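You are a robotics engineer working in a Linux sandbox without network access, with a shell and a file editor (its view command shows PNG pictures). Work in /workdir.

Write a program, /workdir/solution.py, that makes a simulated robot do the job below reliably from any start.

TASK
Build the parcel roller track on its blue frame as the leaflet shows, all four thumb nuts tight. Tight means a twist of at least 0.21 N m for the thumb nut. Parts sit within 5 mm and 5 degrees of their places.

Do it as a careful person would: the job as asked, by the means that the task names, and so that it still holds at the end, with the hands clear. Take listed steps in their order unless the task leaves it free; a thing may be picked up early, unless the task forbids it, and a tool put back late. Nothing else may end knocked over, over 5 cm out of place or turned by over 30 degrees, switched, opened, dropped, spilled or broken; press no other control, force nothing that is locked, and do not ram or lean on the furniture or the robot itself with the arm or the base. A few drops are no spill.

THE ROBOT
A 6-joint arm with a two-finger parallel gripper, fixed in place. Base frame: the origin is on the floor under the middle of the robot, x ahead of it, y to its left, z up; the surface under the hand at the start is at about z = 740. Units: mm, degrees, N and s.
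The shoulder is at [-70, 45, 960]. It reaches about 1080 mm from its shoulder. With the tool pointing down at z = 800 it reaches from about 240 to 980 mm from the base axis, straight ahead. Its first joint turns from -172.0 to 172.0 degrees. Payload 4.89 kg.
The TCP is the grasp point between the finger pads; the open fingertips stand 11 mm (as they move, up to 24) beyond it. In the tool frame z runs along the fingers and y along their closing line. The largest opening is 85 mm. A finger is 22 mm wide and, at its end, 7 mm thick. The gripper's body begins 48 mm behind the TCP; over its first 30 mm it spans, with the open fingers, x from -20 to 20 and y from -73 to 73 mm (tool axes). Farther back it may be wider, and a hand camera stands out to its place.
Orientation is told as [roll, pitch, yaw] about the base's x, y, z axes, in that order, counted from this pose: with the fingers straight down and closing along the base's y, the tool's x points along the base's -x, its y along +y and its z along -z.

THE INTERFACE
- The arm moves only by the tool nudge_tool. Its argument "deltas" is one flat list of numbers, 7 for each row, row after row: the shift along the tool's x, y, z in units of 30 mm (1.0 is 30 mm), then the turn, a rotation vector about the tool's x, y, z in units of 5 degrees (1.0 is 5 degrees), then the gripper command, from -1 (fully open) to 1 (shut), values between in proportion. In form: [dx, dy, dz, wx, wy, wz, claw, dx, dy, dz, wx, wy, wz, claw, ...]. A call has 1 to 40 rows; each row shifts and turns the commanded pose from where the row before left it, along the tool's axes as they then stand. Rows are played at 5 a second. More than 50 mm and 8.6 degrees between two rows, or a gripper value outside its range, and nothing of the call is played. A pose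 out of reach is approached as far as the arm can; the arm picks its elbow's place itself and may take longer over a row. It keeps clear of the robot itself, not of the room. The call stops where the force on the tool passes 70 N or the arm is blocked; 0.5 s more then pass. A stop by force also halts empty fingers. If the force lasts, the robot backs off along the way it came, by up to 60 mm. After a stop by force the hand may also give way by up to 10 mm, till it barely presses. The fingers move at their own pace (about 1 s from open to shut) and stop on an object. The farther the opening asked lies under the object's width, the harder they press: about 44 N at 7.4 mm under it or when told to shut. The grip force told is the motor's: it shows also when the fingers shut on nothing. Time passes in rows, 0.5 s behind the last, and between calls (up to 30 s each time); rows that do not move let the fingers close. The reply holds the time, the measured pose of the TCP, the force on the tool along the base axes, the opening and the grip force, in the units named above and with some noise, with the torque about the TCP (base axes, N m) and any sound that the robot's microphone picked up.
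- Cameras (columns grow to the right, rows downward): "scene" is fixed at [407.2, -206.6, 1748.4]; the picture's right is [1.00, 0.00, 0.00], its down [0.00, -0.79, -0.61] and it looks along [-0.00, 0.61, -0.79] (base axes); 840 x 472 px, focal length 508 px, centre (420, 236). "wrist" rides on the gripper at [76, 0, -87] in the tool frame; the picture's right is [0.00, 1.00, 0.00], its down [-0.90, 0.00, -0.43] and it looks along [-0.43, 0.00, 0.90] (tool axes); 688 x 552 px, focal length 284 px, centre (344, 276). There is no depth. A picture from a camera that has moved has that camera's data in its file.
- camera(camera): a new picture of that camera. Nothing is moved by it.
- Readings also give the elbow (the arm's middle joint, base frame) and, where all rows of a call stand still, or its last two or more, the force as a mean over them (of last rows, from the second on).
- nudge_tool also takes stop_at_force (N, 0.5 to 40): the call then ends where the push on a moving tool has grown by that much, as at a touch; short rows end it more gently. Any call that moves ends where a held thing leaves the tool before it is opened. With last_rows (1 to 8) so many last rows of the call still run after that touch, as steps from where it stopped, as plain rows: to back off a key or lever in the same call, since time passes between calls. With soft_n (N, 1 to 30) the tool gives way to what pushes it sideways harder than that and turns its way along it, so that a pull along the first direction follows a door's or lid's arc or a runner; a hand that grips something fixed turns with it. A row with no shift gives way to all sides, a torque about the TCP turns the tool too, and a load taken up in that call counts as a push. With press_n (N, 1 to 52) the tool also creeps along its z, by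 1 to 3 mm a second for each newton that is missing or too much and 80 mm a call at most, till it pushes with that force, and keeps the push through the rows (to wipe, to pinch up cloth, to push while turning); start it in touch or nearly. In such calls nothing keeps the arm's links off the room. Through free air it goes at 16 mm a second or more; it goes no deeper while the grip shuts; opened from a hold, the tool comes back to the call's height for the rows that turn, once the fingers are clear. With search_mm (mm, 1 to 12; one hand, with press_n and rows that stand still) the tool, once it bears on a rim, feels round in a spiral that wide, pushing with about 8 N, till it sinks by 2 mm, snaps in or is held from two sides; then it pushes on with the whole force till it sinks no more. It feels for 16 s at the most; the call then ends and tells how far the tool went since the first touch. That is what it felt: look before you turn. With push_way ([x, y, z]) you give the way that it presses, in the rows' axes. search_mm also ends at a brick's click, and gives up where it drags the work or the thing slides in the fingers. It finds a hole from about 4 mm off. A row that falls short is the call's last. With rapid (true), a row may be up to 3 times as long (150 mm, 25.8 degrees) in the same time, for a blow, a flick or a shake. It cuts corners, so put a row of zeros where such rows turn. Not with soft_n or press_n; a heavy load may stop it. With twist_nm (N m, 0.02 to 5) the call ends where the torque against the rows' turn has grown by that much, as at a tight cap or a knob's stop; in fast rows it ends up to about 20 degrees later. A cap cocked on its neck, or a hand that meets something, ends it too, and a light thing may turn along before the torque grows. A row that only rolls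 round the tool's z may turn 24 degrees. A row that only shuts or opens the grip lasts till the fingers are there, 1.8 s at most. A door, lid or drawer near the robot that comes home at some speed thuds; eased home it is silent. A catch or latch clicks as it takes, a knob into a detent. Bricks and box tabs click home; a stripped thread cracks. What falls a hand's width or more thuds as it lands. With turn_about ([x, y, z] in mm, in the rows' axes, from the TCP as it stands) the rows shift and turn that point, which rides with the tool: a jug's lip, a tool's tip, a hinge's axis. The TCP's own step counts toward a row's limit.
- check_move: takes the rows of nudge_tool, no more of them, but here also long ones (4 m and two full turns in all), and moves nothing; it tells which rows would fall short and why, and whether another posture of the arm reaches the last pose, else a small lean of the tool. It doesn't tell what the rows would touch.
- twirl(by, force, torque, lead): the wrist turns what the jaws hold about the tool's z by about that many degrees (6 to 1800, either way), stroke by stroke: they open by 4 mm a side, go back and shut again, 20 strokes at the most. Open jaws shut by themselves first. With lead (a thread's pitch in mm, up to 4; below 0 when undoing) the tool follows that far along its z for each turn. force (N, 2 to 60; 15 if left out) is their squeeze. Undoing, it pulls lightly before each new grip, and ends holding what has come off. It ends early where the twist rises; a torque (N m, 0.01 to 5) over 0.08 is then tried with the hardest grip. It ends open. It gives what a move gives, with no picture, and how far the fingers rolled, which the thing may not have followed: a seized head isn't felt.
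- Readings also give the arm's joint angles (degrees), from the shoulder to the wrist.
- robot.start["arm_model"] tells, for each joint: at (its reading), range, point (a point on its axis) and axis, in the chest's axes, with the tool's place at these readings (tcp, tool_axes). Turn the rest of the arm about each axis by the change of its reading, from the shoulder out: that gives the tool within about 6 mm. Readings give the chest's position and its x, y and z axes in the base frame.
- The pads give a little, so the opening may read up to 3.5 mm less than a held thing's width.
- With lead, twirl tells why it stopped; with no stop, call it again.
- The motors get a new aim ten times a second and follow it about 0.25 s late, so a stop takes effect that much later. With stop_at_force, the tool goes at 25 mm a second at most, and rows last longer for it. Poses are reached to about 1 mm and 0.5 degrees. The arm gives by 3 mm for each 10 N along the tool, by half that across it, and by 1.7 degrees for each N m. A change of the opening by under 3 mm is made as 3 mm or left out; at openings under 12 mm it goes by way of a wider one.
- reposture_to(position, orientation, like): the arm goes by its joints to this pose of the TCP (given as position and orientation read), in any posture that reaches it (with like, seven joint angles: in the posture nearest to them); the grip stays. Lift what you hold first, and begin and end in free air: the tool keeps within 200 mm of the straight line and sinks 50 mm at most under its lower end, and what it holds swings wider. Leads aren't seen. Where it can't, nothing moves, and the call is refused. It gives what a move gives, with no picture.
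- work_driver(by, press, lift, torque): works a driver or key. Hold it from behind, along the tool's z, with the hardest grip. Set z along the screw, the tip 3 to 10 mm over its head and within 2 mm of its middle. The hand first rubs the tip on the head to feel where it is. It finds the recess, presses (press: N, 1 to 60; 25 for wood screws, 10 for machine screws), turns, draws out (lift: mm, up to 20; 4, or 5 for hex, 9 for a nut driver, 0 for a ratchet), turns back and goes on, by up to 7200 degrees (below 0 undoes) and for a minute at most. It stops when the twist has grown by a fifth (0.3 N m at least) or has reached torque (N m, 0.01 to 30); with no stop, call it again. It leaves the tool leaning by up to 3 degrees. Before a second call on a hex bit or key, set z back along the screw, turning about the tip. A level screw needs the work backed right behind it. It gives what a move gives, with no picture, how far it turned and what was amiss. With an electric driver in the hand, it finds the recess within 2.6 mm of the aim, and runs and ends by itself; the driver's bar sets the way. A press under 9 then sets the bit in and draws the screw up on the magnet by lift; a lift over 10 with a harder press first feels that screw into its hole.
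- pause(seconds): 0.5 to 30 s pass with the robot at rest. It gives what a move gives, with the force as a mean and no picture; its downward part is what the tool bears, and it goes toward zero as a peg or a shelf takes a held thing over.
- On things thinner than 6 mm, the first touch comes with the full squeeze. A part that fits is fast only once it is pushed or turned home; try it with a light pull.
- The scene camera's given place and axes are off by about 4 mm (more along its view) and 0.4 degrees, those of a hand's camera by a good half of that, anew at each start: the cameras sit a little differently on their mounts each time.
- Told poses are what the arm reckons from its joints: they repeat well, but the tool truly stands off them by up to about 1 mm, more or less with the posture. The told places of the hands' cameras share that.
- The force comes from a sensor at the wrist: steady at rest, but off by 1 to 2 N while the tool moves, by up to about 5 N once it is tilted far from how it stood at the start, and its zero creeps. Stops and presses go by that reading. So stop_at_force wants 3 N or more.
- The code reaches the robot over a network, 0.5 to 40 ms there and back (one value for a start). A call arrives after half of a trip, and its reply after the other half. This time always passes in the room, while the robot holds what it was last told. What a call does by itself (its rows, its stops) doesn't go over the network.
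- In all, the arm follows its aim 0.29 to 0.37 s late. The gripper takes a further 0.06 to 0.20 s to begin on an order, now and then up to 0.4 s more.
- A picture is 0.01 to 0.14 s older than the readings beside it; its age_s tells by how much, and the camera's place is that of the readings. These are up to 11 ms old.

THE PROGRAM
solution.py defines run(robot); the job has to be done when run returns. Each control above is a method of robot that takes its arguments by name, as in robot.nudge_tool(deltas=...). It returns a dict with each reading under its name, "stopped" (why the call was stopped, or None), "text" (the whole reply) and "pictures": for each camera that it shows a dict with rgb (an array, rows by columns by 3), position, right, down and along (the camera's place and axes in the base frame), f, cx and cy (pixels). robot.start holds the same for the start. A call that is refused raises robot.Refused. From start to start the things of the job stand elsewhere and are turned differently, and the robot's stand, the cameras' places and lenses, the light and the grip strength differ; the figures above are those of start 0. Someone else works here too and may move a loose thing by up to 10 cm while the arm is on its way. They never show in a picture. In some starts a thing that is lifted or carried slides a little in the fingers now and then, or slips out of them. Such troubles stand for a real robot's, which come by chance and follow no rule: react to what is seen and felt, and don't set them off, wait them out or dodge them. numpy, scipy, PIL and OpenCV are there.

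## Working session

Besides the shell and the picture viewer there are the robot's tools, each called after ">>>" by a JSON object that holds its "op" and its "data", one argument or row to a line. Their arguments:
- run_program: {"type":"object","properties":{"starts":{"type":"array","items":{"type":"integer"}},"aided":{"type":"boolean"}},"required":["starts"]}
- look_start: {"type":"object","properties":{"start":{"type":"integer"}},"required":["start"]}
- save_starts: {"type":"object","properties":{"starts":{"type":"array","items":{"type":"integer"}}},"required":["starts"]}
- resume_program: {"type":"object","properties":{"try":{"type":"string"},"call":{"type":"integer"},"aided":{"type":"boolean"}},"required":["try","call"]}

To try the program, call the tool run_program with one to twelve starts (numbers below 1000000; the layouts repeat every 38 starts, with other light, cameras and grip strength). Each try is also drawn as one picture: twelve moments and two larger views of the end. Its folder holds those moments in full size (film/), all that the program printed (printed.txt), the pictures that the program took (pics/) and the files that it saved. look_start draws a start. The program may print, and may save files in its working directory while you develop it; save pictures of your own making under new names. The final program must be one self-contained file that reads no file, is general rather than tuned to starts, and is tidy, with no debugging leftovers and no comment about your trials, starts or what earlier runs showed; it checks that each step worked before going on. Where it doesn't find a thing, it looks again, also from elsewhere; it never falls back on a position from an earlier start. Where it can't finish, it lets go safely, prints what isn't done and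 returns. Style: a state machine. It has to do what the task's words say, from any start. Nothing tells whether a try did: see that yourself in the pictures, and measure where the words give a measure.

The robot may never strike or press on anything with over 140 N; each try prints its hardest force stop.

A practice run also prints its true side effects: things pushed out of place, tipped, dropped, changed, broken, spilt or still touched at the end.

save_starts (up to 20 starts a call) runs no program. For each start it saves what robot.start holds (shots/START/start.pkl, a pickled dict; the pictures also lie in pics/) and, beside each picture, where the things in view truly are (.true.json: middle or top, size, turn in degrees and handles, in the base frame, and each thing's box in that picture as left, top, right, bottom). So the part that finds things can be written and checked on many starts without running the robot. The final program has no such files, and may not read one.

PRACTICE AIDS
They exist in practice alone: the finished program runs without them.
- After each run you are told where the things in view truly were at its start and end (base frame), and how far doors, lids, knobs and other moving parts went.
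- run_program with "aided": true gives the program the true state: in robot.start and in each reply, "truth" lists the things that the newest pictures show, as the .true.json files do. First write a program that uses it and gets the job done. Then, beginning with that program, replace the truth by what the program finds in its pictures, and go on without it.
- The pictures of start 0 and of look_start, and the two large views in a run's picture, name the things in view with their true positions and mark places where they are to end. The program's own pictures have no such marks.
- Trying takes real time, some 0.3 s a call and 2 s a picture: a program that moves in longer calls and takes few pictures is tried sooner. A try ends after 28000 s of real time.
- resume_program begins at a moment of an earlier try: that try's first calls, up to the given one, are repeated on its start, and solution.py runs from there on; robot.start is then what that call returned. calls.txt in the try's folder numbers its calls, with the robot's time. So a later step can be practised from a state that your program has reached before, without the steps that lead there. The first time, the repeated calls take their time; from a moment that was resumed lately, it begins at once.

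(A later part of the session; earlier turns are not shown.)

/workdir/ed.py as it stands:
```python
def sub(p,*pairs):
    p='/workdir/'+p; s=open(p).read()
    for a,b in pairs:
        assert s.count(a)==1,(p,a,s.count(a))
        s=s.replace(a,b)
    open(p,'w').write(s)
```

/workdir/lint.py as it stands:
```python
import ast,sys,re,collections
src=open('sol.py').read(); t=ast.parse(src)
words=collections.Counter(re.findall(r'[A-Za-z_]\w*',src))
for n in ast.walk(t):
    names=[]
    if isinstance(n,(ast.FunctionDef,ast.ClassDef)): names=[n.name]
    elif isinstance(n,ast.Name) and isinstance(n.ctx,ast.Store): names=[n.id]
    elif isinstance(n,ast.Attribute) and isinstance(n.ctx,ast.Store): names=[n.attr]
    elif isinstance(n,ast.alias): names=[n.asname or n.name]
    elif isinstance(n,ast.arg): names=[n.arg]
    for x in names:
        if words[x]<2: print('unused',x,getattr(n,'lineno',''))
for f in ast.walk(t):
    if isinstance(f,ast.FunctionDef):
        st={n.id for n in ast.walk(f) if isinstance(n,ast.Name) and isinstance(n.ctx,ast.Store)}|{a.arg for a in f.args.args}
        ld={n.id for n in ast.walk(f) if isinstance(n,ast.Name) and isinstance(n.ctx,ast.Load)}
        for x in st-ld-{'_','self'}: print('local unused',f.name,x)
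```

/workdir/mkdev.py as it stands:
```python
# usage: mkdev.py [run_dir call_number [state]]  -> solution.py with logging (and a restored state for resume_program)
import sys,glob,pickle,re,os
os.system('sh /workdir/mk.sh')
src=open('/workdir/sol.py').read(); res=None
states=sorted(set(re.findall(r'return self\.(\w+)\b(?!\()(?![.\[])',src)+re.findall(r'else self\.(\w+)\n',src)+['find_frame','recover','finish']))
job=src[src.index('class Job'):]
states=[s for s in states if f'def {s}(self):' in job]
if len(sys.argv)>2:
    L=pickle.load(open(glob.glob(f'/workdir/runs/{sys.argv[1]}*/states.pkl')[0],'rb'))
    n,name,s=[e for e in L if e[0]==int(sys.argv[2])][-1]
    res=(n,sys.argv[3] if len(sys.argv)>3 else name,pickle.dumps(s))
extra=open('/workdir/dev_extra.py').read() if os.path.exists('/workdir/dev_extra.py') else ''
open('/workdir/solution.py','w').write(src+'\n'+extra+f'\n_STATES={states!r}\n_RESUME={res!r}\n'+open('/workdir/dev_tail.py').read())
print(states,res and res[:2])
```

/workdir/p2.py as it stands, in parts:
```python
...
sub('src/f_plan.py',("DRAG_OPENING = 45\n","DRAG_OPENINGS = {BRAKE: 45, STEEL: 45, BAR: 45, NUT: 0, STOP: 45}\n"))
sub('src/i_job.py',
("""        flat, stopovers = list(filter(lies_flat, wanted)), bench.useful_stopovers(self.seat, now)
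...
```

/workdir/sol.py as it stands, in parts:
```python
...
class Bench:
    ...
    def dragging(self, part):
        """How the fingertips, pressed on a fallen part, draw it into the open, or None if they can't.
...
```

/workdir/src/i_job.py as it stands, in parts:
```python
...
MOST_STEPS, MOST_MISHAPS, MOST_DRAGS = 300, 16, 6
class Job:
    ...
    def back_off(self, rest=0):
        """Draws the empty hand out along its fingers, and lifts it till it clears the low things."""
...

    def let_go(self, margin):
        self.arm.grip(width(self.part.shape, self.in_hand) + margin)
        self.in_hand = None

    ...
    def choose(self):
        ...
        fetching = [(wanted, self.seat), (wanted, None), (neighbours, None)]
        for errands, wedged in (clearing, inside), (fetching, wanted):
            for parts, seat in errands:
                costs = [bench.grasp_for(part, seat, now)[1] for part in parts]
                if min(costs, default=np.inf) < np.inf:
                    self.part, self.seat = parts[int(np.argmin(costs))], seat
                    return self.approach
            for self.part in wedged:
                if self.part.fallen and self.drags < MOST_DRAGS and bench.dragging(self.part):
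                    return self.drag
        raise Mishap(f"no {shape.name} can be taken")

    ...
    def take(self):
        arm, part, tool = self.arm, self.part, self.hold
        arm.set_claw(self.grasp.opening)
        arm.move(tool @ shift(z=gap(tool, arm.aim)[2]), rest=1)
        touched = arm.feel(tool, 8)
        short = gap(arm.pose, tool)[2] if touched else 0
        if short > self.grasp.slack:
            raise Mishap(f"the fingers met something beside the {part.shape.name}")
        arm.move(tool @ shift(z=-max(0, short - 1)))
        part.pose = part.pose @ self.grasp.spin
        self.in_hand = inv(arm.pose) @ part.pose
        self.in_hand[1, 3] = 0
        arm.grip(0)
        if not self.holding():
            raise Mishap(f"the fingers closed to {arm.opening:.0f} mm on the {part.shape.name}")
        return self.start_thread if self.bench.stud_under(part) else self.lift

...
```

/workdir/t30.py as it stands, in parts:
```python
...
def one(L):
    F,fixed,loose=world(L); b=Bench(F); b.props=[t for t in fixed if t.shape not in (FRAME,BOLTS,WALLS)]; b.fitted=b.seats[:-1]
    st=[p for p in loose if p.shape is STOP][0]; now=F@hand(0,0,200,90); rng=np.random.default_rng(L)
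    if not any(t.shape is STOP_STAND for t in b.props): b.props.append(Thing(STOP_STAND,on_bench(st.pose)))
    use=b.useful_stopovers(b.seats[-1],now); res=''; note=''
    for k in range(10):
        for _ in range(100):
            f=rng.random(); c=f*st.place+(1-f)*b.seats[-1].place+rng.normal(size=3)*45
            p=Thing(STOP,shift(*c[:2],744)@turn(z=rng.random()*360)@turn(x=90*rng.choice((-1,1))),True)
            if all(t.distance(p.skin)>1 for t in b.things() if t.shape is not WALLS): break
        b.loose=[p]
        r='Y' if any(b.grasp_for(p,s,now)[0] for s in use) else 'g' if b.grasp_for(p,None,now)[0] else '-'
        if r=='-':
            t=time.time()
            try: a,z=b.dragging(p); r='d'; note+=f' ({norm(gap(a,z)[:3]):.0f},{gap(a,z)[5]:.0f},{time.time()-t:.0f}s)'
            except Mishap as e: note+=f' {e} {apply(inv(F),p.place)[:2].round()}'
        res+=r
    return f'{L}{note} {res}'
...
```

```bash
cd /workdir; sed -i 's/except Mishap as e/except (Mishap,TypeError) as e/' t30.py; python3 t30.py | tail -2 | cut -c1-1800; grep ' #62 ' runs/041_start209/log.txt | head -3; (echo "_SIM_LIMIT = 300; _P = {'brake roller':0,'steel roller':0,'guide bar':0,'thumb nut':0,'end stop':0}"; cat drop_extra.py) > dev_extra.py; python3 mkdev.py 041_start209 62 choose
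```

```text
1 gggggggggg | 2 (21,0,0s) cannot unpack non-iterable NoneType object [91. -0.] gggdggggg- | 3 cannot unpack non-iterable NoneType object [138.  -5.] (38,0,0s) Y-YYYYYdYY | 5 (33,0,0s) cannot unpack non-iterable NoneType object [91.  3.] YYdYYYY-YY | 6 cannot unpack non-iterable NoneType object [325.  44.] (26,-6,0s) YY-YYYYYdY | 7 (23,-0,0s) YYYYYYgYdY | 8 cannot unpack non-iterable NoneType object [ 93. -16.] YYYYY-YYYY | 9 cannot unpack non-iterable NoneType object [88.  3.] YYYYYYYYY- | 10 cannot unpack non-iterable NoneType object [188. -87.] cannot unpack non-iterable NoneType object [74. -5.] YYY-Y-YYYY | 11 cannot unpack non-iterable NoneType object [66. 11.] Y-YYYYYYYY | 13 cannot unpack non-iterable NoneType object [ 68. -11.] YYYY-YYYYY | 14 cannot unpack non-iterable NoneType object [ 81. -20.] (28,-0,0s) YY-YYYdYYY | 19 cannot unpack non-iterable NoneType object [94. -7.] (257,16,1s) cannot unpack non-iterable NoneType object [ 97. -25.] (305,-0,2s) -YYYYYd-Yd | 21 cannot unpack non-iterable NoneType object [76. 11.] cannot unpack non-iterable NoneType object [150.  47.] gg-g-ggggg | 23 (6,-16,0s) gggggggdgg | 25 cannot unpack non-iterable NoneType object [74. -8.] YYYYY-YYYY | 26 (44,-0,1s) cannot unpack non-iterable NoneType object [96. 14.] YdYYYYYYY- | 28 cannot unpack non-iterable NoneType object [52.  3.] YY-YYYYYYY | 29 (26,-0,0s) YYYYYdYYYY
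{'Y': 315, 'g': 36, 'd': 11, '-': 18}
[125s #62 pic28 cpu49] choose brake roller [-388. -104.   57.]
[125s #62 pic28 cpu68] approach brake roller [-360.  133.   23.]
['approach', 'calibrate', 'carry', 'check', 'choose', 'drag', 'find_frame', 'finish', 'lift', 'park', 'recover', 'set_in', 'start_thread', 'survey', 'take', 'tighten'] (62, 'choose')
```

>>> {"op": "resume_program", "data": {
  "try": "041_start209",
  "call": 62,
  "aided": true
}}

```text
start 209: the program ran to its end; ended at 301 s after 68 calls; force stops 0; side effects: none; picture: runs/042_start209/film.png
truly, at the start (base frame, mm): steel roller middle [778.0, -241.0, 763.0], turned -52.0 degrees; steel roller middle [630.0, -54.0, 763.0], turned -52.0 degrees; steel roller middle [689.0, -129.0, 763.0], turned -52.0 degrees; brake roller middle [749.0, -204.0, 763.0], turned -52.0 degrees; steel roller middle [659.0, -91.0, 763.0], turned -52.0 degrees; steel roller middle [719.0, -166.0, 763.0], turned -52.0 degrees; brake roller middle [600.0, -17.0, 763.0], turned -52.0 degrees; guide bar middle [218.0, -488.0, 750.0], turned 125.0 degrees; guide bar middle [284.0, -721.0, 750.0], turned -133.0 degrees; end stop middle [128.0, -566.0, 790.0], turned -127.0 degrees; thumb nut middle [12.0, -501.0, 749.0], turned -3.0 degrees; thumb nut middle [24.0, -601.0, 749.0], turned 69.0 degrees; thumb nut middle [452.0, -481.0, 749.0], turned 105.0 degrees; thumb nut middle [132.0, -747.0, 749.0], turned -161.0 degrees; roller cradle middle [689.0, -129.0, 754.0], turned -52.0 degrees
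truly, at the end (base frame, mm): steel roller middle [778.0, -241.0, 763.0], turned -52.0 degrees; steel roller middle [630.0, -54.0, 763.0], turned -52.0 degrees; steel roller middle [689.0, -129.0, 763.0], turned -52.0 degrees; brake roller middle [749.0, -204.0, 763.0], turned -52.0 degrees; steel roller middle [659.0, -91.0, 763.0], turned -52.0 degrees; steel roller middle [719.0, -166.0, 763.0], turned -52.0 degrees; brake roller middle [453.0, -386.0, 754.0], turned 134.0 degrees; guide bar middle [218.0, -488.0, 750.0], turned 125.0 degrees; guide bar middle [284.0, -721.0, 750.0], turned -133.0 degrees; end stop middle [128.0, -566.0, 790.0], turned -127.0 degrees; thumb nut middle [12.0, -501.0, 749.0], turned -3.0 degrees; thumb nut middle [24.0, -601.0, 749.0], turned 69.0 degrees; thumb nut middle [452.0, -481.0, 749.0], turned 105.0 degrees; thumb nut middle [132.0, -747.0, 749.0], turned -161.0 degrees; slotted block middle [128.0, -566.0, 755.0], turned -127.0 degrees; leaflet middle [621.0, -602.0, 873.0], turned -135.0 degrees
take: the fingers met something beside the brake roller
take: the fingers met something beside the brake roller
Traceback (most recent call last):
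TimeoutError: sim time
END sim 301s real 151s cpu 67 calls 130 pics 28
```

```bash
cd /workdir; cut -c1-210 runs/042_start209/log.txt | head -60; ls runs/042_start209/pics | head -40
```

```text
[0s #63 pic0 cpu1] choose brake roller [-360.  133.   23.]
[0s #63 pic0 cpu16] drag brake roller [-22.  62.  14.]
      #65 nudge_tool {'stop_at_force': 5} rows=10 z=789.3 F=[0.6, 0.1, 1.0] T=[-0.01, 0.05, 0.01] w=45.3 stopped in row 10: touch
      feel touch=True left=3.6 before [-0.38  0.05 -0.63 -0.14 -0.08  0.16] after [-0.69 -0.15 -3.59 -0.07 -0.1   0.2 ]
      #66 nudge_tool {'press_n': 6} rows=11 z=788.7 F=[0.1, -1.4, 4.3] T=[0.05, -0.02, 0.02] w=45.3 
[155s #67 pic0 cpu20] survey brake roller [-22.  62.  14.]
[187s #89 pic11 cpu22] choose brake roller [-22.  53.  14.]
[187s #89 pic11 cpu28] approach brake roller [-22.  53.  14.]
      follow brake roller True [ 0.25  0.31 -0.   -0.   -0.    0.09] agree 1.00/150
      follow brake roller True [-0.05  0.   -0.03 -0.    0.   -0.02] agree 0.94/154
[210s #93 pic13 cpu42] take brake roller [-23.  53.  14.]
      #95 nudge_tool {'stop_at_force': 8} rows=10 z=777.9 F=[-1.2, 1.4, -0.8] T=[-0.09, -0.15, -0.01] w=33.5 stopped in row 10: touch
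      feel touch=True left=5.9 before [ 0.15 -0.21 -0.12 -0.03  0.04 -0.02] after [ 0.36  0.24 -6.23 -0.04  0.05 -0.03]
take: the fingers met something beside the brake roller
[218s #95 pic13 cpu42] recover brake roller [-23.  53.  14.]
[220s #96 pic13 cpu42] survey brake roller [-23.  53.  14.]
[254s #118 pic24 cpu44] choose brake roller [-23.  53.  14.]
[254s #118 pic24 cpu50] approach brake roller [-23.  53.  14.]
      follow brake roller True [ 0.09 -0.04 -0.   -0.   -0.    0.12] agree 1.00/150
      follow brake roller True [-0.11  0.22 -0.01 -0.   -0.   -0.04] agree 0.99/154
[279s #122 pic26 cpu67] take brake roller [-23.  53.  14.]
      #124 nudge_tool {'stop_at_force': 8} rows=10 z=776.2 F=[-1.5, 1.1, -0.2] T=[-0.01, -0.11, -0.02] w=34.1 stopped in row 10: touch
      feel touch=True left=2.6 before [ 0.2  -0.32 -0.28 -0.07  0.07  0.15] after [-0.26  0.85 -2.97 -0.19  0.09  0.19]
take: the fingers met something beside the brake roller
[288s #124 pic26 cpu67] recover brake roller [-23.  53.  14.]
[290s #125 pic26 cpu67] survey brake roller [-23.  53.  14.]
Traceback (most recent call last):
  File "solution.py", line 1929, in _run
    j.run()
    ~~~~~^^
  File "solution.py", line 1795, in _jr
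    _run0(self)
    ~~~~~^^^^^^
  File "solution.py", line 1417, in run
    state = state()
  File "solution.py", line 1861, in g
    return f(self)
  File "solution.py", line 1547, in survey
    bench, views = self.bench, self.views or self.tour(FRAME_VIEWS)
                                             ~~~~~~~~~^^^^^^^^^^^^^
  File "solution.py", line 1451, in tour
    views.append(self.arm.look())
                 ~~~~~~~~~~~~~^^
  File "solution.py", line 1115, in look
    picture = self.robot.camera(camera="wrist")["pictures"]["wrist"]
              ~~~~~~~~~~~~~~~~~^^^^^^^^^^^^^^^^
  File "solution.py", line 1844, in call
    if s.t > globals().get('_SIM_LIMIT', 3000): raise TimeoutError('sim time')
                                                ^^^^^^^^^^^^^^^^^^^^^^^^^^^^^^
TimeoutError: sim time
END sim 301s real 151s cpu 67 calls 130 pics 28
077_wrist.json
077_wrist.png
078_wrist.json
078_wrist.png
086_wrist.json
086_wrist.png
088_wrist.json
088_wrist.png
090_wrist.json
090_wrist.png
093_wrist.json
093_wrist.png
095_wrist.json
095_wrist.png
097_wrist.json
097_wrist.png
100_wrist.json
100_wrist.png
102_wrist.json
102_wrist.png
104_wrist.json
104_wrist.png
106_wrist.json
106_wrist.png
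109_wrist.json
109_wrist.png
112_wrist.json
112_wrist.png
114_wrist.json
114_wrist.png
120_wrist.json
120_wrist.png
122_wrist.json
122_wrist.png
125_wrist.json
125_wrist.png
127_wrist.json
127_wrist.png
129_wrist.json
129_wrist.png
```

```bash
cd /workdir; cat > p4.py <<'EOF'
from ed import sub
sub('src/i_job.py',
("""                if self.part.fallen and self.drags < MOST_DRAGS and bench.dragging(self.part):
""","""                if self.draggable():
"""),
("""    def let_go(self, margin):
""","""    def draggable(self):
        return self.part.fallen and self.drags < MOST_DRAGS and self.bench.dragging(self.part)

    def let_go(self, margin):
"""),
("""        if short > self.grasp.slack:
""","""        if short > self.grasp.slack:
            if self.draggable():
                self.bench.failed_holds.append(tool)
                self.back_off()
                return self.drag
"""))
EOF
python3 p4.py; (echo "_SIM_LIMIT = 380; _P = {'brake roller':0,'steel roller':0,'guide bar':0,'thumb nut':0,'end stop':0}"; cat drop_extra.py) > dev_extra.py; python3 mkdev.py 041_start209 62 choose
```

```text
['approach', 'calibrate', 'carry', 'check', 'choose', 'drag', 'find_frame', 'finish', 'lift', 'park', 'recover', 'set_in', 'start_thread', 'survey', 'take', 'tighten'] (62, 'choose')
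```

>>> {"op": "resume_program", "data": {
  "try": "041_start209",
  "call": 62,
  "aided": true
}}

```text
start 209: the program ran to its end; ended at 380 s after 136 calls; force stops 0; side effects: track roller4 is still touched; picture: runs/043_start209/film.png
truly, at the start (base frame, mm): steel roller middle [778.0, -241.0, 763.0], turned -52.0 degrees; steel roller middle [630.0, -54.0, 763.0], turned -52.0 degrees; steel roller middle [689.0, -129.0, 763.0], turned -52.0 degrees; brake roller middle [749.0, -204.0, 763.0], turned -52.0 degrees; steel roller middle [659.0, -91.0, 763.0], turned -52.0 degrees; steel roller middle [719.0, -166.0, 763.0], turned -52.0 degrees; brake roller middle [600.0, -17.0, 763.0], turned -52.0 degrees; guide bar middle [218.0, -488.0, 750.0], turned 125.0 degrees; guide bar middle [284.0, -721.0, 750.0], turned -133.0 degrees; end stop middle [128.0, -566.0, 790.0], turned -127.0 degrees; thumb nut middle [12.0, -501.0, 749.0], turned -3.0 degrees; thumb nut middle [24.0, -601.0, 749.0], turned 69.0 degrees; thumb nut middle [452.0, -481.0, 749.0], turned 105.0 degrees; thumb nut middle [132.0, -747.0, 749.0], turned -161.0 degrees; roller cradle middle [689.0, -129.0, 754.0], turned -52.0 degrees
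truly, at the end (base frame, mm): steel roller middle [778.0, -241.0, 763.0], turned -52.0 degrees; steel roller middle [497.0, -266.0, 775.0], turned -135.0 degrees; steel roller middle [689.0, -129.0, 763.0], turned -52.0 degrees; brake roller middle [303.0, -462.0, 775.0], turned -135.0 degrees; steel roller middle [464.0, -299.0, 792.0], turned -135.0 degrees; steel roller middle [719.0, -166.0, 763.0], turned -52.0 degrees; brake roller middle [400.0, -364.0, 775.0], turned 45.0 degrees; guide bar middle [218.0, -488.0, 750.0], turned 125.0 degrees; guide bar middle [284.0, -721.0, 750.0], turned -133.0 degrees; end stop middle [128.0, -566.0, 790.0], turned -127.0 degrees; thumb nut middle [12.0, -501.0, 749.0], turned -3.0 degrees; thumb nut middle [24.0, -601.0, 749.0], turned 69.0 degrees; thumb nut middle [452.0, -481.0, 749.0], turned 105.0 degrees; thumb nut middle [132.0, -747.0, 749.0], turned -161.0 degrees; roller cradle middle [689.0, -129.0, 754.0], turned -52.0 degrees; leaflet middle [621.0, -602.0, 873.0], turned -135.0 degrees
Traceback (most recent call last):
TimeoutError: sim time
END sim 380s real 191s cpu 52 calls 198 pics 47
```

```bash
cd /workdir; cut -c1-180 runs/043_start209/log.txt | grep -v '^  File\|^    [a-z~^]' | head -50
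```

```text
[0s #63 pic0 cpu1] choose brake roller [-360.  133.   23.]
[0s #63 pic0 cpu16] drag brake roller [-22.  62.  14.]
      #65 nudge_tool {'stop_at_force': 5} rows=10 z=789.5 F=[0.5, 0.3, 0.9] T=[-0.04, 0.02, 0.01] w=45.3 stopped in row 10: touch
      feel touch=True left=3.8 before [-0.49  0.27 -0.39 -0.14  0.08 -0.  ] after [-1.11  0.14 -3.79 -0.17  0.1  -0.1 ]
      #66 nudge_tool {'press_n': 6} rows=11 z=789.2 F=[0.8, -1.2, 4.6] T=[0.01, -0.01, 0.0] w=45.3 
[154s #67 pic0 cpu19] survey brake roller [-22.  62.  14.]
[186s #89 pic11 cpu22] choose brake roller [-23.  53.  14.]
[186s #89 pic11 cpu27] approach brake roller [-23.  53.  14.]
      follow brake roller True [ 0.09  0.23 -0.01 -0.   -0.    0.05] agree 0.99/150
      follow brake roller True [-0.18  0.19 -0.03 -0.    0.    0.06] agree 0.98/154
[211s #93 pic13 cpu42] take brake roller [-23.  53.  14.]
      #95 nudge_tool {'stop_at_force': 8} rows=10 z=776.6 F=[-1.6, 1.0, -0.9] T=[-0.04, -0.15, 0.0] w=33.5 stopped in row 10: touch
      feel touch=True left=4.6 before [ 0.28  0.02  0.01 -0.02 -0.02  0.03] after [ 0.17  0.72 -5.03 -0.02 -0.06 -0.05]
[221s #96 pic13 cpu42] drag brake roller [-23.  53.  14.]
      #98 nudge_tool {'stop_at_force': 5} rows=10 z=789.2 F=[-0.4, -0.1, 0.9] T=[0.05, 0.0, 0.01] w=45.0 stopped in row 10: touch
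      feel touch=True left=3.4 before [ 0.1   0.13 -0.25  0.05  0.1   0.03] after [-0.23  0.1  -3.42 -0.04  0.12  0.03]
      #99 nudge_tool {'press_n': 6} rows=11 z=789.5 F=[0.1, 0.4, 7.5] T=[0.03, 0.03, -0.04] w=45.0 
[233s #100 pic13 cpu43] survey brake roller [-23.  53.  14.]
[265s #122 pic24 cpu45] choose brake roller [-23.  42.  14.]
[265s #122 pic24 cpu45] approach brake roller [-23.  42.  14.]
      follow brake roller True [ 0.15  0.45  0.    0.   -0.   -0.18] agree 1.00/154
      follow brake roller True [-0.07  0.16  0.01 -0.   -0.    0.04] agree 1.00/154
[273s #126 pic26 cpu46] take brake roller [-23.  41.  14.]
      #128 nudge_tool {'stop_at_force': 8} rows=10 z=770.0 F=[0.1, 0.2, 0.1] T=[-0.03, -0.01, 0.0] w=34.1 
      feel touch=False left=0.3 before [-0.29 -0.2  -0.09 -0.03 -0.02  0.13] after [-0.23 -0.68 -0.3  -0.03 -0.02  0.17]
[280s #130 pic26 cpu46] lift brake roller [-23.  41.  14.]
      #131 nudge_tool {'stop_at_force': 20} rows=8 z=804.9 F=[0.0, -0.3, -2.0] T=[0.06, 0.0, -0.01] w=27.3 
      feel touch=False left=0.1 before [-0.11 -0.62 -0.34  0.07 -0.02  0.13] after [-0.39 -0.04 -0.14 -0.03 -0.02  0.13]
      pic27 in hand True [-0.09  0.03 -0.05  0.   -0.05 -0.04] agree 1.00/92 w=27.3 F=[0.1, 0.2, -1.9]
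[284s #133 pic27 cpu46] carry brake roller [-23.  41.  48.]
[288s #134 pic27 cpu46] set_in brake roller [-23.  41.  48.]
      pic28 in hand True [-0.03 -0.    0.01  0.    0.02 -0.  ] agree 0.85/92 w=27.3 F=[0.4, 0.2, -2.1]
      pic29 in hand True [ 0.03 -0.01  0.07 -0.   -0.08  0.  ] agree 0.85/92 w=27.3 F=[0.6, 0.1, -1.4]
      #139 nudge_tool {'stop_at_force': 6} rows=7 z=791.3 F=[-0.1, 0.0, -1.2] T=[-0.03, -0.02, 0.0] w=27.3 
      feel touch=False left=1.5 before [-0.6  -0.1  -0.19 -0.17 -0.12  0.05] after [-0.32 -0.1  -1.49 -0.17 -0.12 -0.05]
[294s #140 pic29 cpu47] check brake roller [ 0.  1. 57.]
      in_seat brake roller [-0.02  0.09  0.03  0.   -0.04 -0.01] agree 0.84 0.92/154
[296s #142 pic30 cpu47] choose brake roller [ 0.  1. 57.]
[296s #142 pic30 cpu47] approach brake roller [-360.  133.   23.]
      follow brake roller True [ 0.6  -0.02 -0.    0.    0.    0.04] agree 0.88/154
      follow brake roller True [-0.15  0.02 -0.03 -0.    0.   -0.04] agree 0.85/154
[303s #146 pic32 cpu48] take brake roller [-361.  133.   23.]
      #148 nudge_tool {'stop_at_force': 8} rows=10 z=779.0 F=[0.1, 0.4, 0.4] T=[-0.06, 0.02, 0.0] w=37.5 
      feel touch=False left=-0.4 before [-0.2   0.43  0.14 -0.   -0.06 -0.19] after [ 0.22  0.92  0.45 -0.   -0.07 -0.24]
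[309s #150 pic32 cpu48] lift brake roller [-361.  133.   23.]
      #151 nudge_tool {'stop_at_force': 20} rows=8 z=813.6 F=[-0.1, 0.2, -2.1] T=[-0.02, -0.02, 0.0] w=27.9 
      feel touch=False left=-0.8 before [ 0.22  0.51  0.26 -0.   -0.06 -0.19] after [ 0.22  0.51  0.76 -0.1  -0.06 -0.19]
      pic33 in hand True [ 0.06 -0.02 -0.27  0.   -0.06  0.02] agree 0.84/92 w=27.9 F=[-0.3, 0.4, -2.0]
[313s #153 pic33 cpu48] carry brake roller [-361.  132.   58.]
[318s #154 pic33 cpu48] set_in brake roller [-361.  132.   58.]
```

```bash
cd /workdir; (echo "_SIM_LIMIT = 2200; _P = {'brake roller':.3,'steel roller':.25,'guide bar':.5,'thumb nut':.35,'end stop':.8}"; cat drop_extra.py) > dev_extra.py; python3 mkdev.py; python3 lint.py
```

```text
['approach', 'calibrate', 'carry', 'check', 'choose', 'drag', 'find_frame', 'finish', 'lift', 'park', 'recover', 'set_in', 'start_thread', 'survey', 'take', 'tighten'] None
```

>>> {"op": "run_program", "data": {
  "starts": [202,203,206,207,208,209,210,211,212,213],
  "aided": true
}}

```text
start 202: the program ran to its end; ended at 889 s after 508 calls; force stops 0; side effects: none; picture: runs/044_start202/film.png
truly, at the start (base frame, mm): steel roller middle [762.0, 467.0, 763.0], turned -2.0 degrees; steel roller middle [523.0, 474.0, 763.0], turned -2.0 degrees; steel roller middle [619.0, 471.0, 763.0], turned -2.0 degrees; brake roller middle [912.0, 508.0, 754.0], turned 6.0 degrees; steel roller middle [680.0, 143.0, 754.0], turned 168.0 degrees; steel roller middle [667.0, 469.0, 763.0], turned -2.0 degrees; brake roller middle [475.0, 475.0, 763.0], turned -2.0 degrees; guide bar middle [624.0, -126.0, 750.0], turned -3.0 degrees; guide bar middle [816.0, -195.0, 750.0], turned -173.0 degrees; end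 stop middle [653.0, -291.0, 790.0], turned -98.0 degrees; thumb nut middle [446.0, 112.0, 749.0], turned -127.0 degrees; thumb nut middle [499.0, -347.0, 749.0], turned 86.0 degrees; thumb nut middle [455.0, 183.0, 749.0], turned -2.0 degrees; thumb nut middle [634.0, -23.0, 749.0], turned -106.0 degrees; roller cradle middle [619.0, 471.0, 754.0], turned -2.0 degrees
truly, at the end (base frame, mm): steel roller middle [640.0, 79.0, 775.0], turned -90.0 degrees; steel roller middle [640.0, 263.0, 775.0], turned -90.0 degrees; steel roller middle [640.0, 218.0, 775.0], turned -90.0 degrees; brake roller middle [640.0, -13.0, 775.0], turned -90.0 degrees; steel roller middle [641.0, 34.0, 775.0], turned 90.0 degrees; steel roller middle [640.0, 171.0, 775.0], turned -90.0 degrees; brake roller middle [640.0, 125.0, 775.0], turned -90.0 degrees; guide bar middle [728.0, 125.0, 795.0], turned 90.0 degrees; guide bar middle [552.0, 125.0, 795.0], turned -90.0 degrees; end stop middle [639.0, -49.0, 794.0], turned -90.0 degrees; thumb nut middle [728.0, 10.0, 821.0], turned -97.0 degrees; thumb nut middle [552.0, 240.0, 821.0], turned 128.0 degrees; thumb nut middle [728.0, 240.0, 821.0], turned 172.0 degrees; thumb nut middle [552.0, 10.0, 821.0], turned -52.0 degrees; leaflet middle [929.0, 107.0, 873.0], turned -93.0 degrees; roller cradle middle [619.0, 471.0, 754.0], turned -2.0 degrees
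The track is built and its four thumb nuts are tight.
END sim 889s real 918s cpu 130 calls 508 pics 161

start 203: the program ran to its end; ended at 1057 s after 468 calls; force stops 0; side effects: none; picture: runs/044_start203/film.png
truly, at the start (base frame, mm): steel roller middle [313.0, 912.0, 754.0], turned 31.0 degrees; steel roller middle [266.0, 418.0, 754.0], turned -137.0 degrees; steel roller middle [163.0, 703.0, 763.0], turned 42.0 degrees; brake roller middle [234.0, 767.0, 763.0], turned 42.0 degrees; steel roller middle [409.0, 489.0, 754.0], turned 177.0 degrees; steel roller middle [199.0, 735.0, 763.0], turned 42.0 degrees; brake roller middle [57.0, 607.0, 763.0], turned 42.0 degrees; guide bar middle [612.0, 311.0, 750.0], turned 43.0 degrees; guide bar middle [632.0, 267.0, 750.0], turned 45.0 degrees; end stop middle [679.0, 161.0, 790.0], turned -59.0 degrees; thumb nut middle [526.0, 430.0, 749.0], turned -155.0 degrees; thumb nut middle [408.0, 262.0, 749.0], turned 124.0 degrees; thumb nut middle [590.0, 81.0, 749.0], turned 179.0 degrees; thumb nut middle [486.0, 134.0, 749.0], turned 72.0 degrees; roller cradle middle [163.0, 703.0, 754.0], turned 42.0 degrees
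truly, at the end (base frame, mm): steel roller middle [419.0, 694.0, 777.0], turned -31.0 degrees; steel roller middle [402.0, 503.0, 775.0], turned -45.0 degrees; steel roller middle [338.0, 568.0, 775.0], turned -45.0 degrees; brake roller middle [435.0, 470.0, 775.0], turned -45.0 degrees; steel roller middle [467.0, 438.0, 775.0], turned -45.0 degrees; steel roller middle [371.0, 536.0, 775.0], turned -45.0 degrees; brake roller middle [532.0, 373.0, 775.0], turned -45.0 degrees; guide bar middle [612.0, 311.0, 750.0], turned 43.0 degrees; guide bar middle [632.0, 267.0, 750.0], turned 45.0 degrees; end stop middle [679.0, 161.0, 790.0], turned -59.0 degrees; thumb nut middle [618.0, 513.0, 749.0], turned -155.0 degrees; thumb nut middle [408.0, 262.0, 749.0], turned 124.0 degrees; thumb nut middle [590.0, 81.0, 749.0], turned 179.0 degrees; thumb nut middle [486.0, 134.0, 749.0], turned 72.0 degrees; leaflet middle [691.0, 640.0, 873.0], turned -48.0 degrees; roller cradle middle [163.0, 704.0, 754.0], turned 42.0 degrees
lift: stopped in row 5: the held thing left the tool; the commanded pose is now th
approach: the steel roller isn't where it was
choose: no steel roller can be taken
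choose: no steel roller can be taken
choose: no steel roller can be taken
choose: no steel roller can be taken
Not fitted: steel roller, guide bar, guide bar, thumb nut, thumb nut, thumb nut, thumb nut, end stop
END sim 1057s real 1436s cpu 450 calls 468 pics 186

start 206: the program ran to its end; ended at 1106 s after 628 calls; force stops 0; side effects: track nut2 on the floor; picture: runs/044_start206/film.png
truly, at the start (base frame, mm): steel roller middle [836.0, 356.0, 754.0], turned 76.0 degrees; steel roller middle [505.0, 305.0, 763.0], turned 2.0 degrees; steel roller middle [601.0, 308.0, 763.0], turned 2.0 degrees; brake roller middle [788.0, 258.0, 758.0], turned -87.0 degrees; steel roller middle [553.0, 306.0, 763.0], turned 2.0 degrees; steel roller middle [649.0, 309.0, 763.0], turned 2.0 degrees; brake roller middle [457.0, 303.0, 763.0], turned 2.0 degrees; guide bar middle [547.0, -241.0, 750.0], turned -5.0 degrees; guide bar middle [554.0, -310.0, 750.0], turned -6.0 degrees; end stop middle [651.0, -405.0, 790.0], turned -85.0 degrees; thumb nut middle [475.0, -398.0, 749.0], turned 36.0 degrees; thumb nut middle [628.0, -26.0, 749.0], turned -130.0 degrees; thumb nut middle [466.0, -82.0, 749.0], turned -129.0 degrees; thumb nut middle [758.0, -347.0, 749.0], turned 59.0 degrees; roller cradle middle [601.0, 308.0, 754.0], turned 2.0 degrees
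truly, at the end (base frame, mm): steel roller middle [591.0, 67.0, 775.0], turned 90.0 degrees; steel roller middle [590.0, 114.0, 775.0], turned -90.0 degrees; steel roller middle [590.0, -71.0, 775.0], turned 90.0 degrees; brake roller middle [591.0, -162.0, 775.0], turned -90.0 degrees; steel roller middle [590.0, 22.0, 775.0], turned -90.0 degrees; steel roller middle [591.0, -117.0, 775.0], turned -90.0 degrees; brake roller middle [590.0, -25.0, 775.0], turned -90.0 degrees; guide bar middle [502.0, -25.0, 795.0], turned -90.0 degrees; guide bar middle [679.0, -25.0, 795.0], turned -90.0 degrees; end stop middle [651.0, -405.0, 790.0], turned -85.0 degrees; thumb nut middle [678.0, 90.0, 821.0], turned 82.0 degrees; thumb nut middle [502.0, 90.0, 821.0], turned -7.0 degrees; thumb nut middle [678.0, -140.0, 821.0], turned 38.0 degrees; leaflet middle [882.0, -74.0, 873.0], turned -87.0 degrees; roller cradle middle [601.0, 308.0, 754.0], turned 2.0 degrees; slotted block middle [651.0, -405.0, 755.0], turned -85.0 degrees
approach: the thumb nut can't be approached
park: stopped in row 4: the held thing left the tool; the commanded pose is now th
choose: no thumb nut can be taken
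choose: no thumb nut can be taken
choose: no thumb nut can be taken
Not fitted: thumb nut, end stop
END sim 1106s real 1149s cpu 190 calls 628 pics 228

start 207: the program ran to its end; ended at 970 s after 586 calls; force stops 0; side effects: none; picture: runs/044_start207/film.png
truly, at the start (base frame, mm): steel roller middle [311.0, 810.0, 757.0], turned 114.0 degrees; steel roller middle [68.0, 603.0, 763.0], turned 41.0 degrees; steel roller middle [140.0, 667.0, 763.0], turned 41.0 degrees; brake roller middle [211.0, 730.0, 763.0], turned 41.0 degrees; steel roller middle [104.0, 635.0, 763.0], turned 41.0 degrees; steel roller middle [175.0, 698.0, 763.0], turned 41.0 degrees; brake roller middle [32.0, 572.0, 763.0], turned 41.0 degrees; guide bar middle [511.0, 240.0, 750.0], turned 48.0 degrees; guide bar middle [716.0, 301.0, 750.0], turned 44.0 degrees; end stop middle [692.0, 108.0, 790.0], turned -65.0 degrees; thumb nut middle [367.0, 307.0, 749.0], turned 144.0 degrees; thumb nut middle [573.0, 17.0, 749.0], turned 12.0 degrees; thumb nut middle [525.0, 75.0, 749.0], turned -179.0 degrees; thumb nut middle [543.0, 159.0, 749.0], turned 150.0 degrees; roller cradle middle [140.0, 667.0, 754.0], turned 41.0 degrees
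truly, at the end (base frame, mm): steel roller middle [300.0, 465.0, 775.0], turned 135.0 degrees; steel roller middle [266.0, 497.0, 775.0], turned -45.0 degrees; steel roller middle [397.0, 367.0, 775.0], turned -45.0 degrees; brake roller middle [461.0, 302.0, 775.0], turned -45.0 degrees; steel roller middle [332.0, 432.0, 775.0], turned -45.0 degrees; steel roller middle [429.0, 335.0, 775.0], turned -45.0 degrees; brake roller middle [364.0, 400.0, 775.0], turned -45.0 degrees; guide bar middle [302.0, 338.0, 795.0], turned 135.0 degrees; guide bar middle [427.0, 462.0, 795.0], turned 135.0 degrees; end stop middle [487.0, 276.0, 794.0], turned 135.0 degrees; thumb nut middle [383.0, 256.0, 821.0], turned 38.0 degrees; thumb nut middle [345.0, 543.0, 821.0], turned -53.0 degrees; thumb nut middle [508.0, 380.0, 821.0], turned 172.0 degrees; thumb nut middle [221.0, 419.0, 821.0], turned -143.0 degrees; leaflet middle [637.0, 581.0, 873.0], turned -41.0 degrees; roller cradle middle [140.0, 667.0, 754.0], turned 41.0 degrees
drag: stopped in row 3: the held thing left the tool; the commanded pose is now th
carry: stopped in row 27: the held thing left the tool; the commanded pose is now 
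The track is built and its four thumb nuts are tight.
END sim 970s real 964s cpu 125 calls 586 pics 194

start 208: the program ran to its end; ended at 1068 s after 599 calls; force stops 0; side effects: none; picture: runs/044_start208/film.png
truly, at the start (base frame, mm): steel roller middle [339.0, 888.0, 754.0], turned 74.0 degrees; steel roller middle [67.0, 597.0, 763.0], turned 48.0 degrees; steel roller middle [389.0, 484.0, 754.0], turned 21.0 degrees; brake roller middle [196.0, 738.0, 763.0], turned 48.0 degrees; steel roller middle [99.0, 632.0, 763.0], turned 48.0 degrees; steel roller middle [164.0, 703.0, 763.0], turned 48.0 degrees; brake roller middle [35.0, 562.0, 763.0], turned 48.0 degrees; guide bar middle [569.0, 269.0, 750.0], turned 40.0 degrees; guide bar middle [643.0, 251.0, 750.0], turned 50.0 degrees; end stop middle [666.0, 145.0, 790.0], turned -60.0 degrees; thumb nut middle [286.0, 331.0, 749.0], turned 11.0 degrees; thumb nut middle [362.0, 212.0, 749.0], turned -11.0 degrees; thumb nut middle [550.0, 477.0, 749.0], turned 7.0 degrees; thumb nut middle [776.0, 237.0, 749.0], turned 51.0 degrees; roller cradle middle [132.0, 668.0, 754.0], turned 48.0 degrees
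truly, at the end (base frame, mm): steel roller middle [465.0, 370.0, 775.0], turned -45.0 degrees; steel roller middle [302.0, 533.0, 775.0], turned 135.0 degrees; steel roller middle [432.0, 402.0, 775.0], turned 135.0 degrees; brake roller middle [400.0, 435.0, 775.0], turned -45.0 degrees; steel roller middle [335.0, 501.0, 775.0], turned -45.0 degrees; steel roller middle [368.0, 468.0, 775.0], turned -45.0 degrees; brake roller middle [497.0, 338.0, 775.0], turned -45.0 degrees; guide bar middle [462.0, 497.0, 795.0], turned 135.0 degrees; guide bar middle [337.0, 372.0, 795.0], turned -45.0 degrees; end stop middle [522.0, 311.0, 794.0], turned 135.0 degrees; thumb nut middle [256.0, 454.0, 821.0], turned -7.0 degrees; thumb nut middle [543.0, 416.0, 821.0], turned -7.0 degrees; thumb nut middle [419.0, 291.0, 821.0], turned -98.0 degrees; thumb nut middle [380.0, 578.0, 821.0], turned -97.0 degrees; leaflet middle [604.0, 681.0, 873.0], turned -45.0 degrees; roller cradle middle [132.0, 668.0, 754.0], turned 48.0 degrees
The track is built and its four thumb nuts are tight.
END sim 1068s real 1222s cpu 228 calls 599 pics 199

start 209: the program ran to its end; ended at 1611 s after 862 calls; force stops 0; side effects: none; picture: runs/044_start209/film.png
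truly, at the start (base frame, mm): steel roller middle [778.0, -241.0, 763.0], turned -52.0 degrees; steel roller middle [630.0, -54.0, 763.0], turned -52.0 degrees; steel roller middle [689.0, -129.0, 763.0], turned -52.0 degrees; brake roller middle [749.0, -204.0, 763.0], turned -52.0 degrees; steel roller middle [659.0, -91.0, 763.0], turned -52.0 degrees; steel roller middle [719.0, -166.0, 763.0], turned -52.0 degrees; brake roller middle [600.0, -17.0, 763.0], turned -52.0 degrees; guide bar middle [218.0, -488.0, 750.0], turned 125.0 degrees; guide bar middle [284.0, -721.0, 750.0], turned -133.0 degrees; end stop middle [128.0, -566.0, 790.0], turned -127.0 degrees; thumb nut middle [12.0, -501.0, 749.0], turned -3.0 degrees; thumb nut middle [24.0, -601.0, 749.0], turned 69.0 degrees; thumb nut middle [452.0, -481.0, 749.0], turned 105.0 degrees; thumb nut middle [132.0, -747.0, 749.0], turned -161.0 degrees; roller cradle middle [689.0, -129.0, 754.0], turned -52.0 degrees
truly, at the end (base frame, mm): steel roller middle [335.0, -430.0, 775.0], turned -135.0 degrees; steel roller middle [497.0, -266.0, 775.0], turned -135.0 degrees; steel roller middle [432.0, -332.0, 775.0], turned -135.0 degrees; brake roller middle [302.0, -462.0, 775.0], turned -135.0 degrees; steel roller middle [465.0, -300.0, 775.0], turned -135.0 degrees; steel roller middle [366.0, -397.0, 775.0], turned 45.0 degrees; brake roller middle [399.0, -364.0, 775.0], turned -135.0 degrees; guide bar middle [337.0, -302.0, 795.0], turned -135.0 degrees; guide bar middle [462.0, -427.0, 795.0], turned -135.0 degrees; end stop middle [276.0, -489.0, 794.0], turned -135.0 degrees; thumb nut middle [256.0, -383.0, 821.0], turned -52.0 degrees; thumb nut middle [380.0, -508.0, 821.0], turned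 83.0 degrees; thumb nut middle [419.0, -221.0, 821.0], turned 38.0 degrees; thumb nut middle [543.0, -345.0, 821.0], turned -98.0 degrees; leaflet middle [628.0, -612.0, 873.0], turned -132.0 degrees; slotted block middle [128.0, -566.0, 755.0], turned -127.0 degrees
carry: stopped in row 5: the held thing left the tool; the commanded pose is now t
lift: stopped in row 7: the held thing left the tool; the commanded pose is now th
carry: stopped in row 10: the held thing left the tool; the commanded pose is now 
carry: stopped in row 5: the held thing left the tool; the commanded pose is now t
The track is built and its four thumb nuts are tight.
END sim 1611s real 1579s cpu 313 calls 862 pics 300

start 210: the program ran to its end; ended at 1080 s after 611 calls; force stops 0; side effects: none; picture: runs/044_start210/film.png
truly, at the start (base frame, mm): steel roller middle [216.0, 849.0, 757.0], turned -161.0 degrees; steel roller middle [294.0, 486.0, 754.0], turned 64.0 degrees; steel roller middle [195.0, 388.0, 754.0], turned 60.0 degrees; brake roller middle [158.0, 775.0, 763.0], turned 45.0 degrees; steel roller middle [57.0, 673.0, 763.0], turned 45.0 degrees; steel roller middle [125.0, 741.0, 763.0], turned 45.0 degrees; brake roller middle [-11.0, 605.0, 763.0], turned 45.0 degrees; guide bar middle [533.0, 283.0, 750.0], turned 45.0 degrees; guide bar middle [557.0, 218.0, 750.0], turned 35.0 degrees; end stop middle [696.0, 201.0, 790.0], turned -57.0 degrees; thumb nut middle [310.0, 320.0, 749.0], turned 158.0 degrees; thumb nut middle [452.0, 366.0, 749.0], turned 2.0 degrees; thumb nut middle [613.0, 39.0, 749.0], turned 69.0 degrees; thumb nut middle [696.0, 447.0, 749.0], turned -137.0 degrees; leaflet middle [544.0, 678.0, 873.0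], turned -31.0 degrees; roller cradle middle [91.0, 707.0, 754.0], turned 45.0 degrees
truly, at the end (base frame, mm): steel roller middle [429.0, 405.0, 775.0], turned 135.0 degrees; steel roller middle [398.0, 438.0, 775.0], turned 135.0 degrees; steel roller middle [299.0, 535.0, 775.0], turned 135.0 degrees; brake roller middle [364.0, 471.0, 775.0], turned -45.0 degrees; steel roller middle [267.0, 568.0, 775.0], turned -45.0 degrees; steel roller middle [332.0, 503.0, 775.0], turned -45.0 degrees; brake roller middle [461.0, 373.0, 775.0], turned -45.0 degrees; guide bar middle [302.0, 408.0, 795.0], turned 135.0 degrees; guide bar middle [426.0, 533.0, 795.0], turned 135.0 degrees; end stop middle [487.0, 346.0, 794.0], turned -45.0 degrees; thumb nut middle [383.0, 327.0, 821.0], turned 38.0 degrees; thumb nut middle [508.0, 451.0, 821.0], turned -8.0 degrees; thumb nut middle [345.0, 614.0, 821.0], turned -53.0 degrees; thumb nut middle [221.0, 489.0, 821.0], turned -142.0 degrees; leaflet middle [544.0, 678.0, 873.0], turned -31.0 degrees; roller cradle middle [91.0, 707.0, 754.0], turned 45.0 degrees
lift: stopped in row 4: the held thing left the tool; the commanded pose is now th
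lift: stopped in row 8: the held thing left the tool; the commanded pose is now th
The track is built and its four thumb nuts are tight.
END sim 1080s real 1210s cpu 219 calls 611 pics 202

start 211: the program ran to its end; ended at 1267 s after 747 calls; force stops 0; side effects: none; picture: runs/044_start211/film.png
truly, at the start (base frame, mm): steel roller middle [739.0, -504.0, 754.0], turned -178.0 degrees; steel roller middle [462.0, -195.0, 763.0], turned -52.0 degrees; steel roller middle [522.0, -270.0, 763.0], turned -52.0 degrees; brake roller middle [581.0, -345.0, 763.0], turned -52.0 degrees; steel roller middle [492.0, -233.0, 763.0], turned -52.0 degrees; steel roller middle [551.0, -308.0, 763.0], turned -52.0 degrees; brake roller middle [432.0, -158.0, 763.0], turned -52.0 degrees; guide bar middle [147.0, -643.0, 750.0], turned -48.0 degrees; guide bar middle [127.0, -687.0, 750.0], turned -45.0 degrees; end stop middle [112.0, -785.0, 790.0], turned -132.0 degrees; thumb nut middle [-25.0, -745.0, 749.0], turned -50.0 degrees; thumb nut middle [234.0, -897.0, 749.0], turned -105.0 degrees; thumb nut middle [29.0, -688.0, 749.0], turned 97.0 degrees; thumb nut middle [-136.0, -709.0, 749.0], turned 146.0 degrees; roller cradle middle [522.0, -270.0, 754.0], turned -52.0 degrees
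truly, at the end (base frame, mm): steel roller middle [394.0, -441.0, 775.0], turned -135.0 degrees; steel roller middle [427.0, -408.0, 775.0], turned -135.0 degrees; steel roller middle [296.0, -537.0, 775.0], turned -135.0 degrees; brake roller middle [231.0, -604.0, 775.0], turned -135.0 degrees; steel roller middle [361.0, -473.0, 775.0], turned -135.0 degrees; steel roller middle [263.0, -570.0, 775.0], turned -135.0 degrees; brake roller middle [329.0, -506.0, 775.0], turned -135.0 degrees; guide bar middle [267.0, -444.0, 795.0], turned 45.0 degrees; guide bar middle [392.0, -568.0, 795.0], turned -135.0 degrees; end stop middle [148.0, -740.0, 749.0], turned 48.0 degrees; thumb nut middle [472.0, -486.0, 821.0], turned -143.0 degrees; thumb nut middle [310.0, -649.0, 821.0], turned 82.0 degrees; thumb nut middle [348.0, -362.0, 821.0], turned -52.0 degrees; thumb nut middle [185.0, -525.0, 821.0], turned 173.0 degrees; leaflet middle [472.0, -765.0, 873.0], turned -129.0 degrees; roller cradle middle [522.0, -270.0, 754.0], turned -52.0 degrees
lift: stopped in row 7: the held thing left the tool; the commanded pose is now th
Not fitted: end stop
END sim 1267s real 1307s cpu 210 calls 747 pics 242

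start 212: the program ran to its end; ended at 1592 s after 909 calls; force stops 0; side effects: none; picture: runs/044_start212/film.png
truly, at the start (base frame, mm): steel roller middle [252.0, 754.0, 763.0], turned 39.0 degrees; steel roller middle [66.0, 603.0, 763.0], turned 39.0 degrees; steel roller middle [299.0, 838.0, 754.0], turned 60.0 degrees; brake roller middle [215.0, 724.0, 763.0], turned 39.0 degrees; steel roller middle [103.0, 633.0, 763.0], turned 39.0 degrees; steel roller middle [363.0, 421.0, 754.0], turned 24.0 degrees; brake roller middle [29.0, 573.0, 763.0], turned 39.0 degrees; guide bar middle [547.0, 269.0, 750.0], turned 57.0 degrees; guide bar middle [596.0, 208.0, 750.0], turned 42.0 degrees; end stop middle [769.0, 235.0, 790.0], turned -21.0 degrees; thumb nut middle [306.0, 352.0, 749.0], turned -77.0 degrees; thumb nut middle [587.0, 5.0, 749.0], turned -97.0 degrees; thumb nut middle [668.0, 183.0, 749.0], turned 83.0 degrees; thumb nut middle [578.0, 88.0, 749.0], turned -61.0 degrees; roller cradle middle [140.0, 664.0, 754.0], turned 39.0 degrees
truly, at the end (base frame, mm): steel roller middle [368.0, 468.0, 775.0], turned -45.0 degrees; steel roller middle [302.0, 533.0, 775.0], turned -45.0 degrees; steel roller middle [432.0, 403.0, 775.0], turned -45.0 degrees; brake roller middle [400.0, 435.0, 775.0], turned 135.0 degrees; steel roller middle [334.0, 500.0, 775.0], turned -45.0 degrees; steel roller middle [464.0, 370.0, 775.0], turned -45.0 degrees; brake roller middle [497.0, 338.0, 775.0], turned -45.0 degrees; guide bar middle [337.0, 373.0, 795.0], turned -45.0 degrees; guide bar middle [462.0, 497.0, 795.0], turned 135.0 degrees; end stop middle [640.0, 307.0, 744.0], turned 137.0 degrees; thumb nut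 middle [419.0, 291.0, 821.0], turned 173.0 degrees; thumb nut middle [256.0, 454.0, 821.0], turned -8.0 degrees; thumb nut middle [543.0, 416.0, 821.0], turned 172.0 degrees; thumb nut middle [380.0, 578.0, 821.0], turned -143.0 degrees; leaflet middle [660.0, 623.0, 873.0], turned -37.0 degrees; roller cradle middle [140.0, 664.0, 754.0], turned 39.0 degrees
lift: stopped in row 8: the held thing left the tool; the commanded pose is now th
take: the fingers closed to 0 mm on the guide bar
choose: no end stop can be taken
choose: no end stop can be taken
choose: no end stop can be taken
Not fitted: end stop
END sim 1592s real 1522s cpu 233 calls 909 pics 334

start 213: the program ran to its end; ended at 1085 s after 613 calls; force stops 0; side effects: none; picture: runs/044_start213/film.png
truly, at the start (base frame, mm): steel roller middle [302.0, 975.0, 757.0], turned 111.0 degrees; steel roller middle [64.0, 769.0, 763.0], turned 41.0 degrees; steel roller middle [137.0, 831.0, 763.0], turned 41.0 degrees; brake roller middle [210.0, 893.0, 763.0], turned 41.0 degrees; steel roller middle [101.0, 800.0, 763.0], turned 41.0 degrees; steel roller middle [381.0, 614.0, 754.0], turned -149.0 degrees; brake roller middle [28.0, 738.0, 763.0], turned 41.0 degrees; guide bar middle [515.0, 422.0, 750.0], turned 43.0 degrees; guide bar middle [592.0, 411.0, 750.0], turned 43.0 degrees; end stop middle [677.0, 382.0, 790.0], turned -58.0 degrees; thumb nut middle [306.0, 449.0, 749.0], turned 22.0 degrees; thumb nut middle [692.0, 269.0, 749.0], turned -168.0 degrees; thumb nut middle [467.0, 510.0, 749.0], turned -68.0 degrees; thumb nut middle [500.0, 237.0, 749.0], turned -112.0 degrees; slotted block middle [677.0, 382.0, 755.0], turned -58.0 degrees
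truly, at the end (base frame, mm): steel roller middle [429.0, 546.0, 775.0], turned 135.0 degrees; steel roller middle [299.0, 677.0, 775.0], turned -45.0 degrees; steel roller middle [397.0, 580.0, 775.0], turned -45.0 degrees; brake roller middle [463.0, 514.0, 775.0], turned -45.0 degrees; steel roller middle [332.0, 644.0, 775.0], turned -45.0 degrees; steel roller middle [267.0, 709.0, 775.0], turned -45.0 degrees; brake roller middle [365.0, 612.0, 775.0], turned -45.0 degrees; guide bar middle [427.0, 675.0, 795.0], turned 135.0 degrees; guide bar middle [302.0, 550.0, 795.0], turned 135.0 degrees; end stop middle [488.0, 488.0, 794.0], turned -45.0 degrees; thumb nut middle [383.0, 468.0, 821.0], turned 83.0 degrees; thumb nut middle [221.0, 631.0, 821.0], turned 172.0 degrees; thumb nut middle [508.0, 593.0, 821.0], turned -97.0 degrees; thumb nut middle [345.0, 755.0, 821.0], turned 173.0 degrees; leaflet middle [634.0, 769.0, 873.0], turned -45.0 degrees; roller cradle middle [137.0, 831.0, 754.0], turned 40.0 degrees
park: stopped in row 10: the held thing left the tool; the commanded pose is now t
carry: stopped in row 16: the held thing left the tool; the commanded pose is now 
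The track is built and its four thumb nuts are tight.
END sim 1085s real 1212s cpu 207 calls 613 pics 210
```

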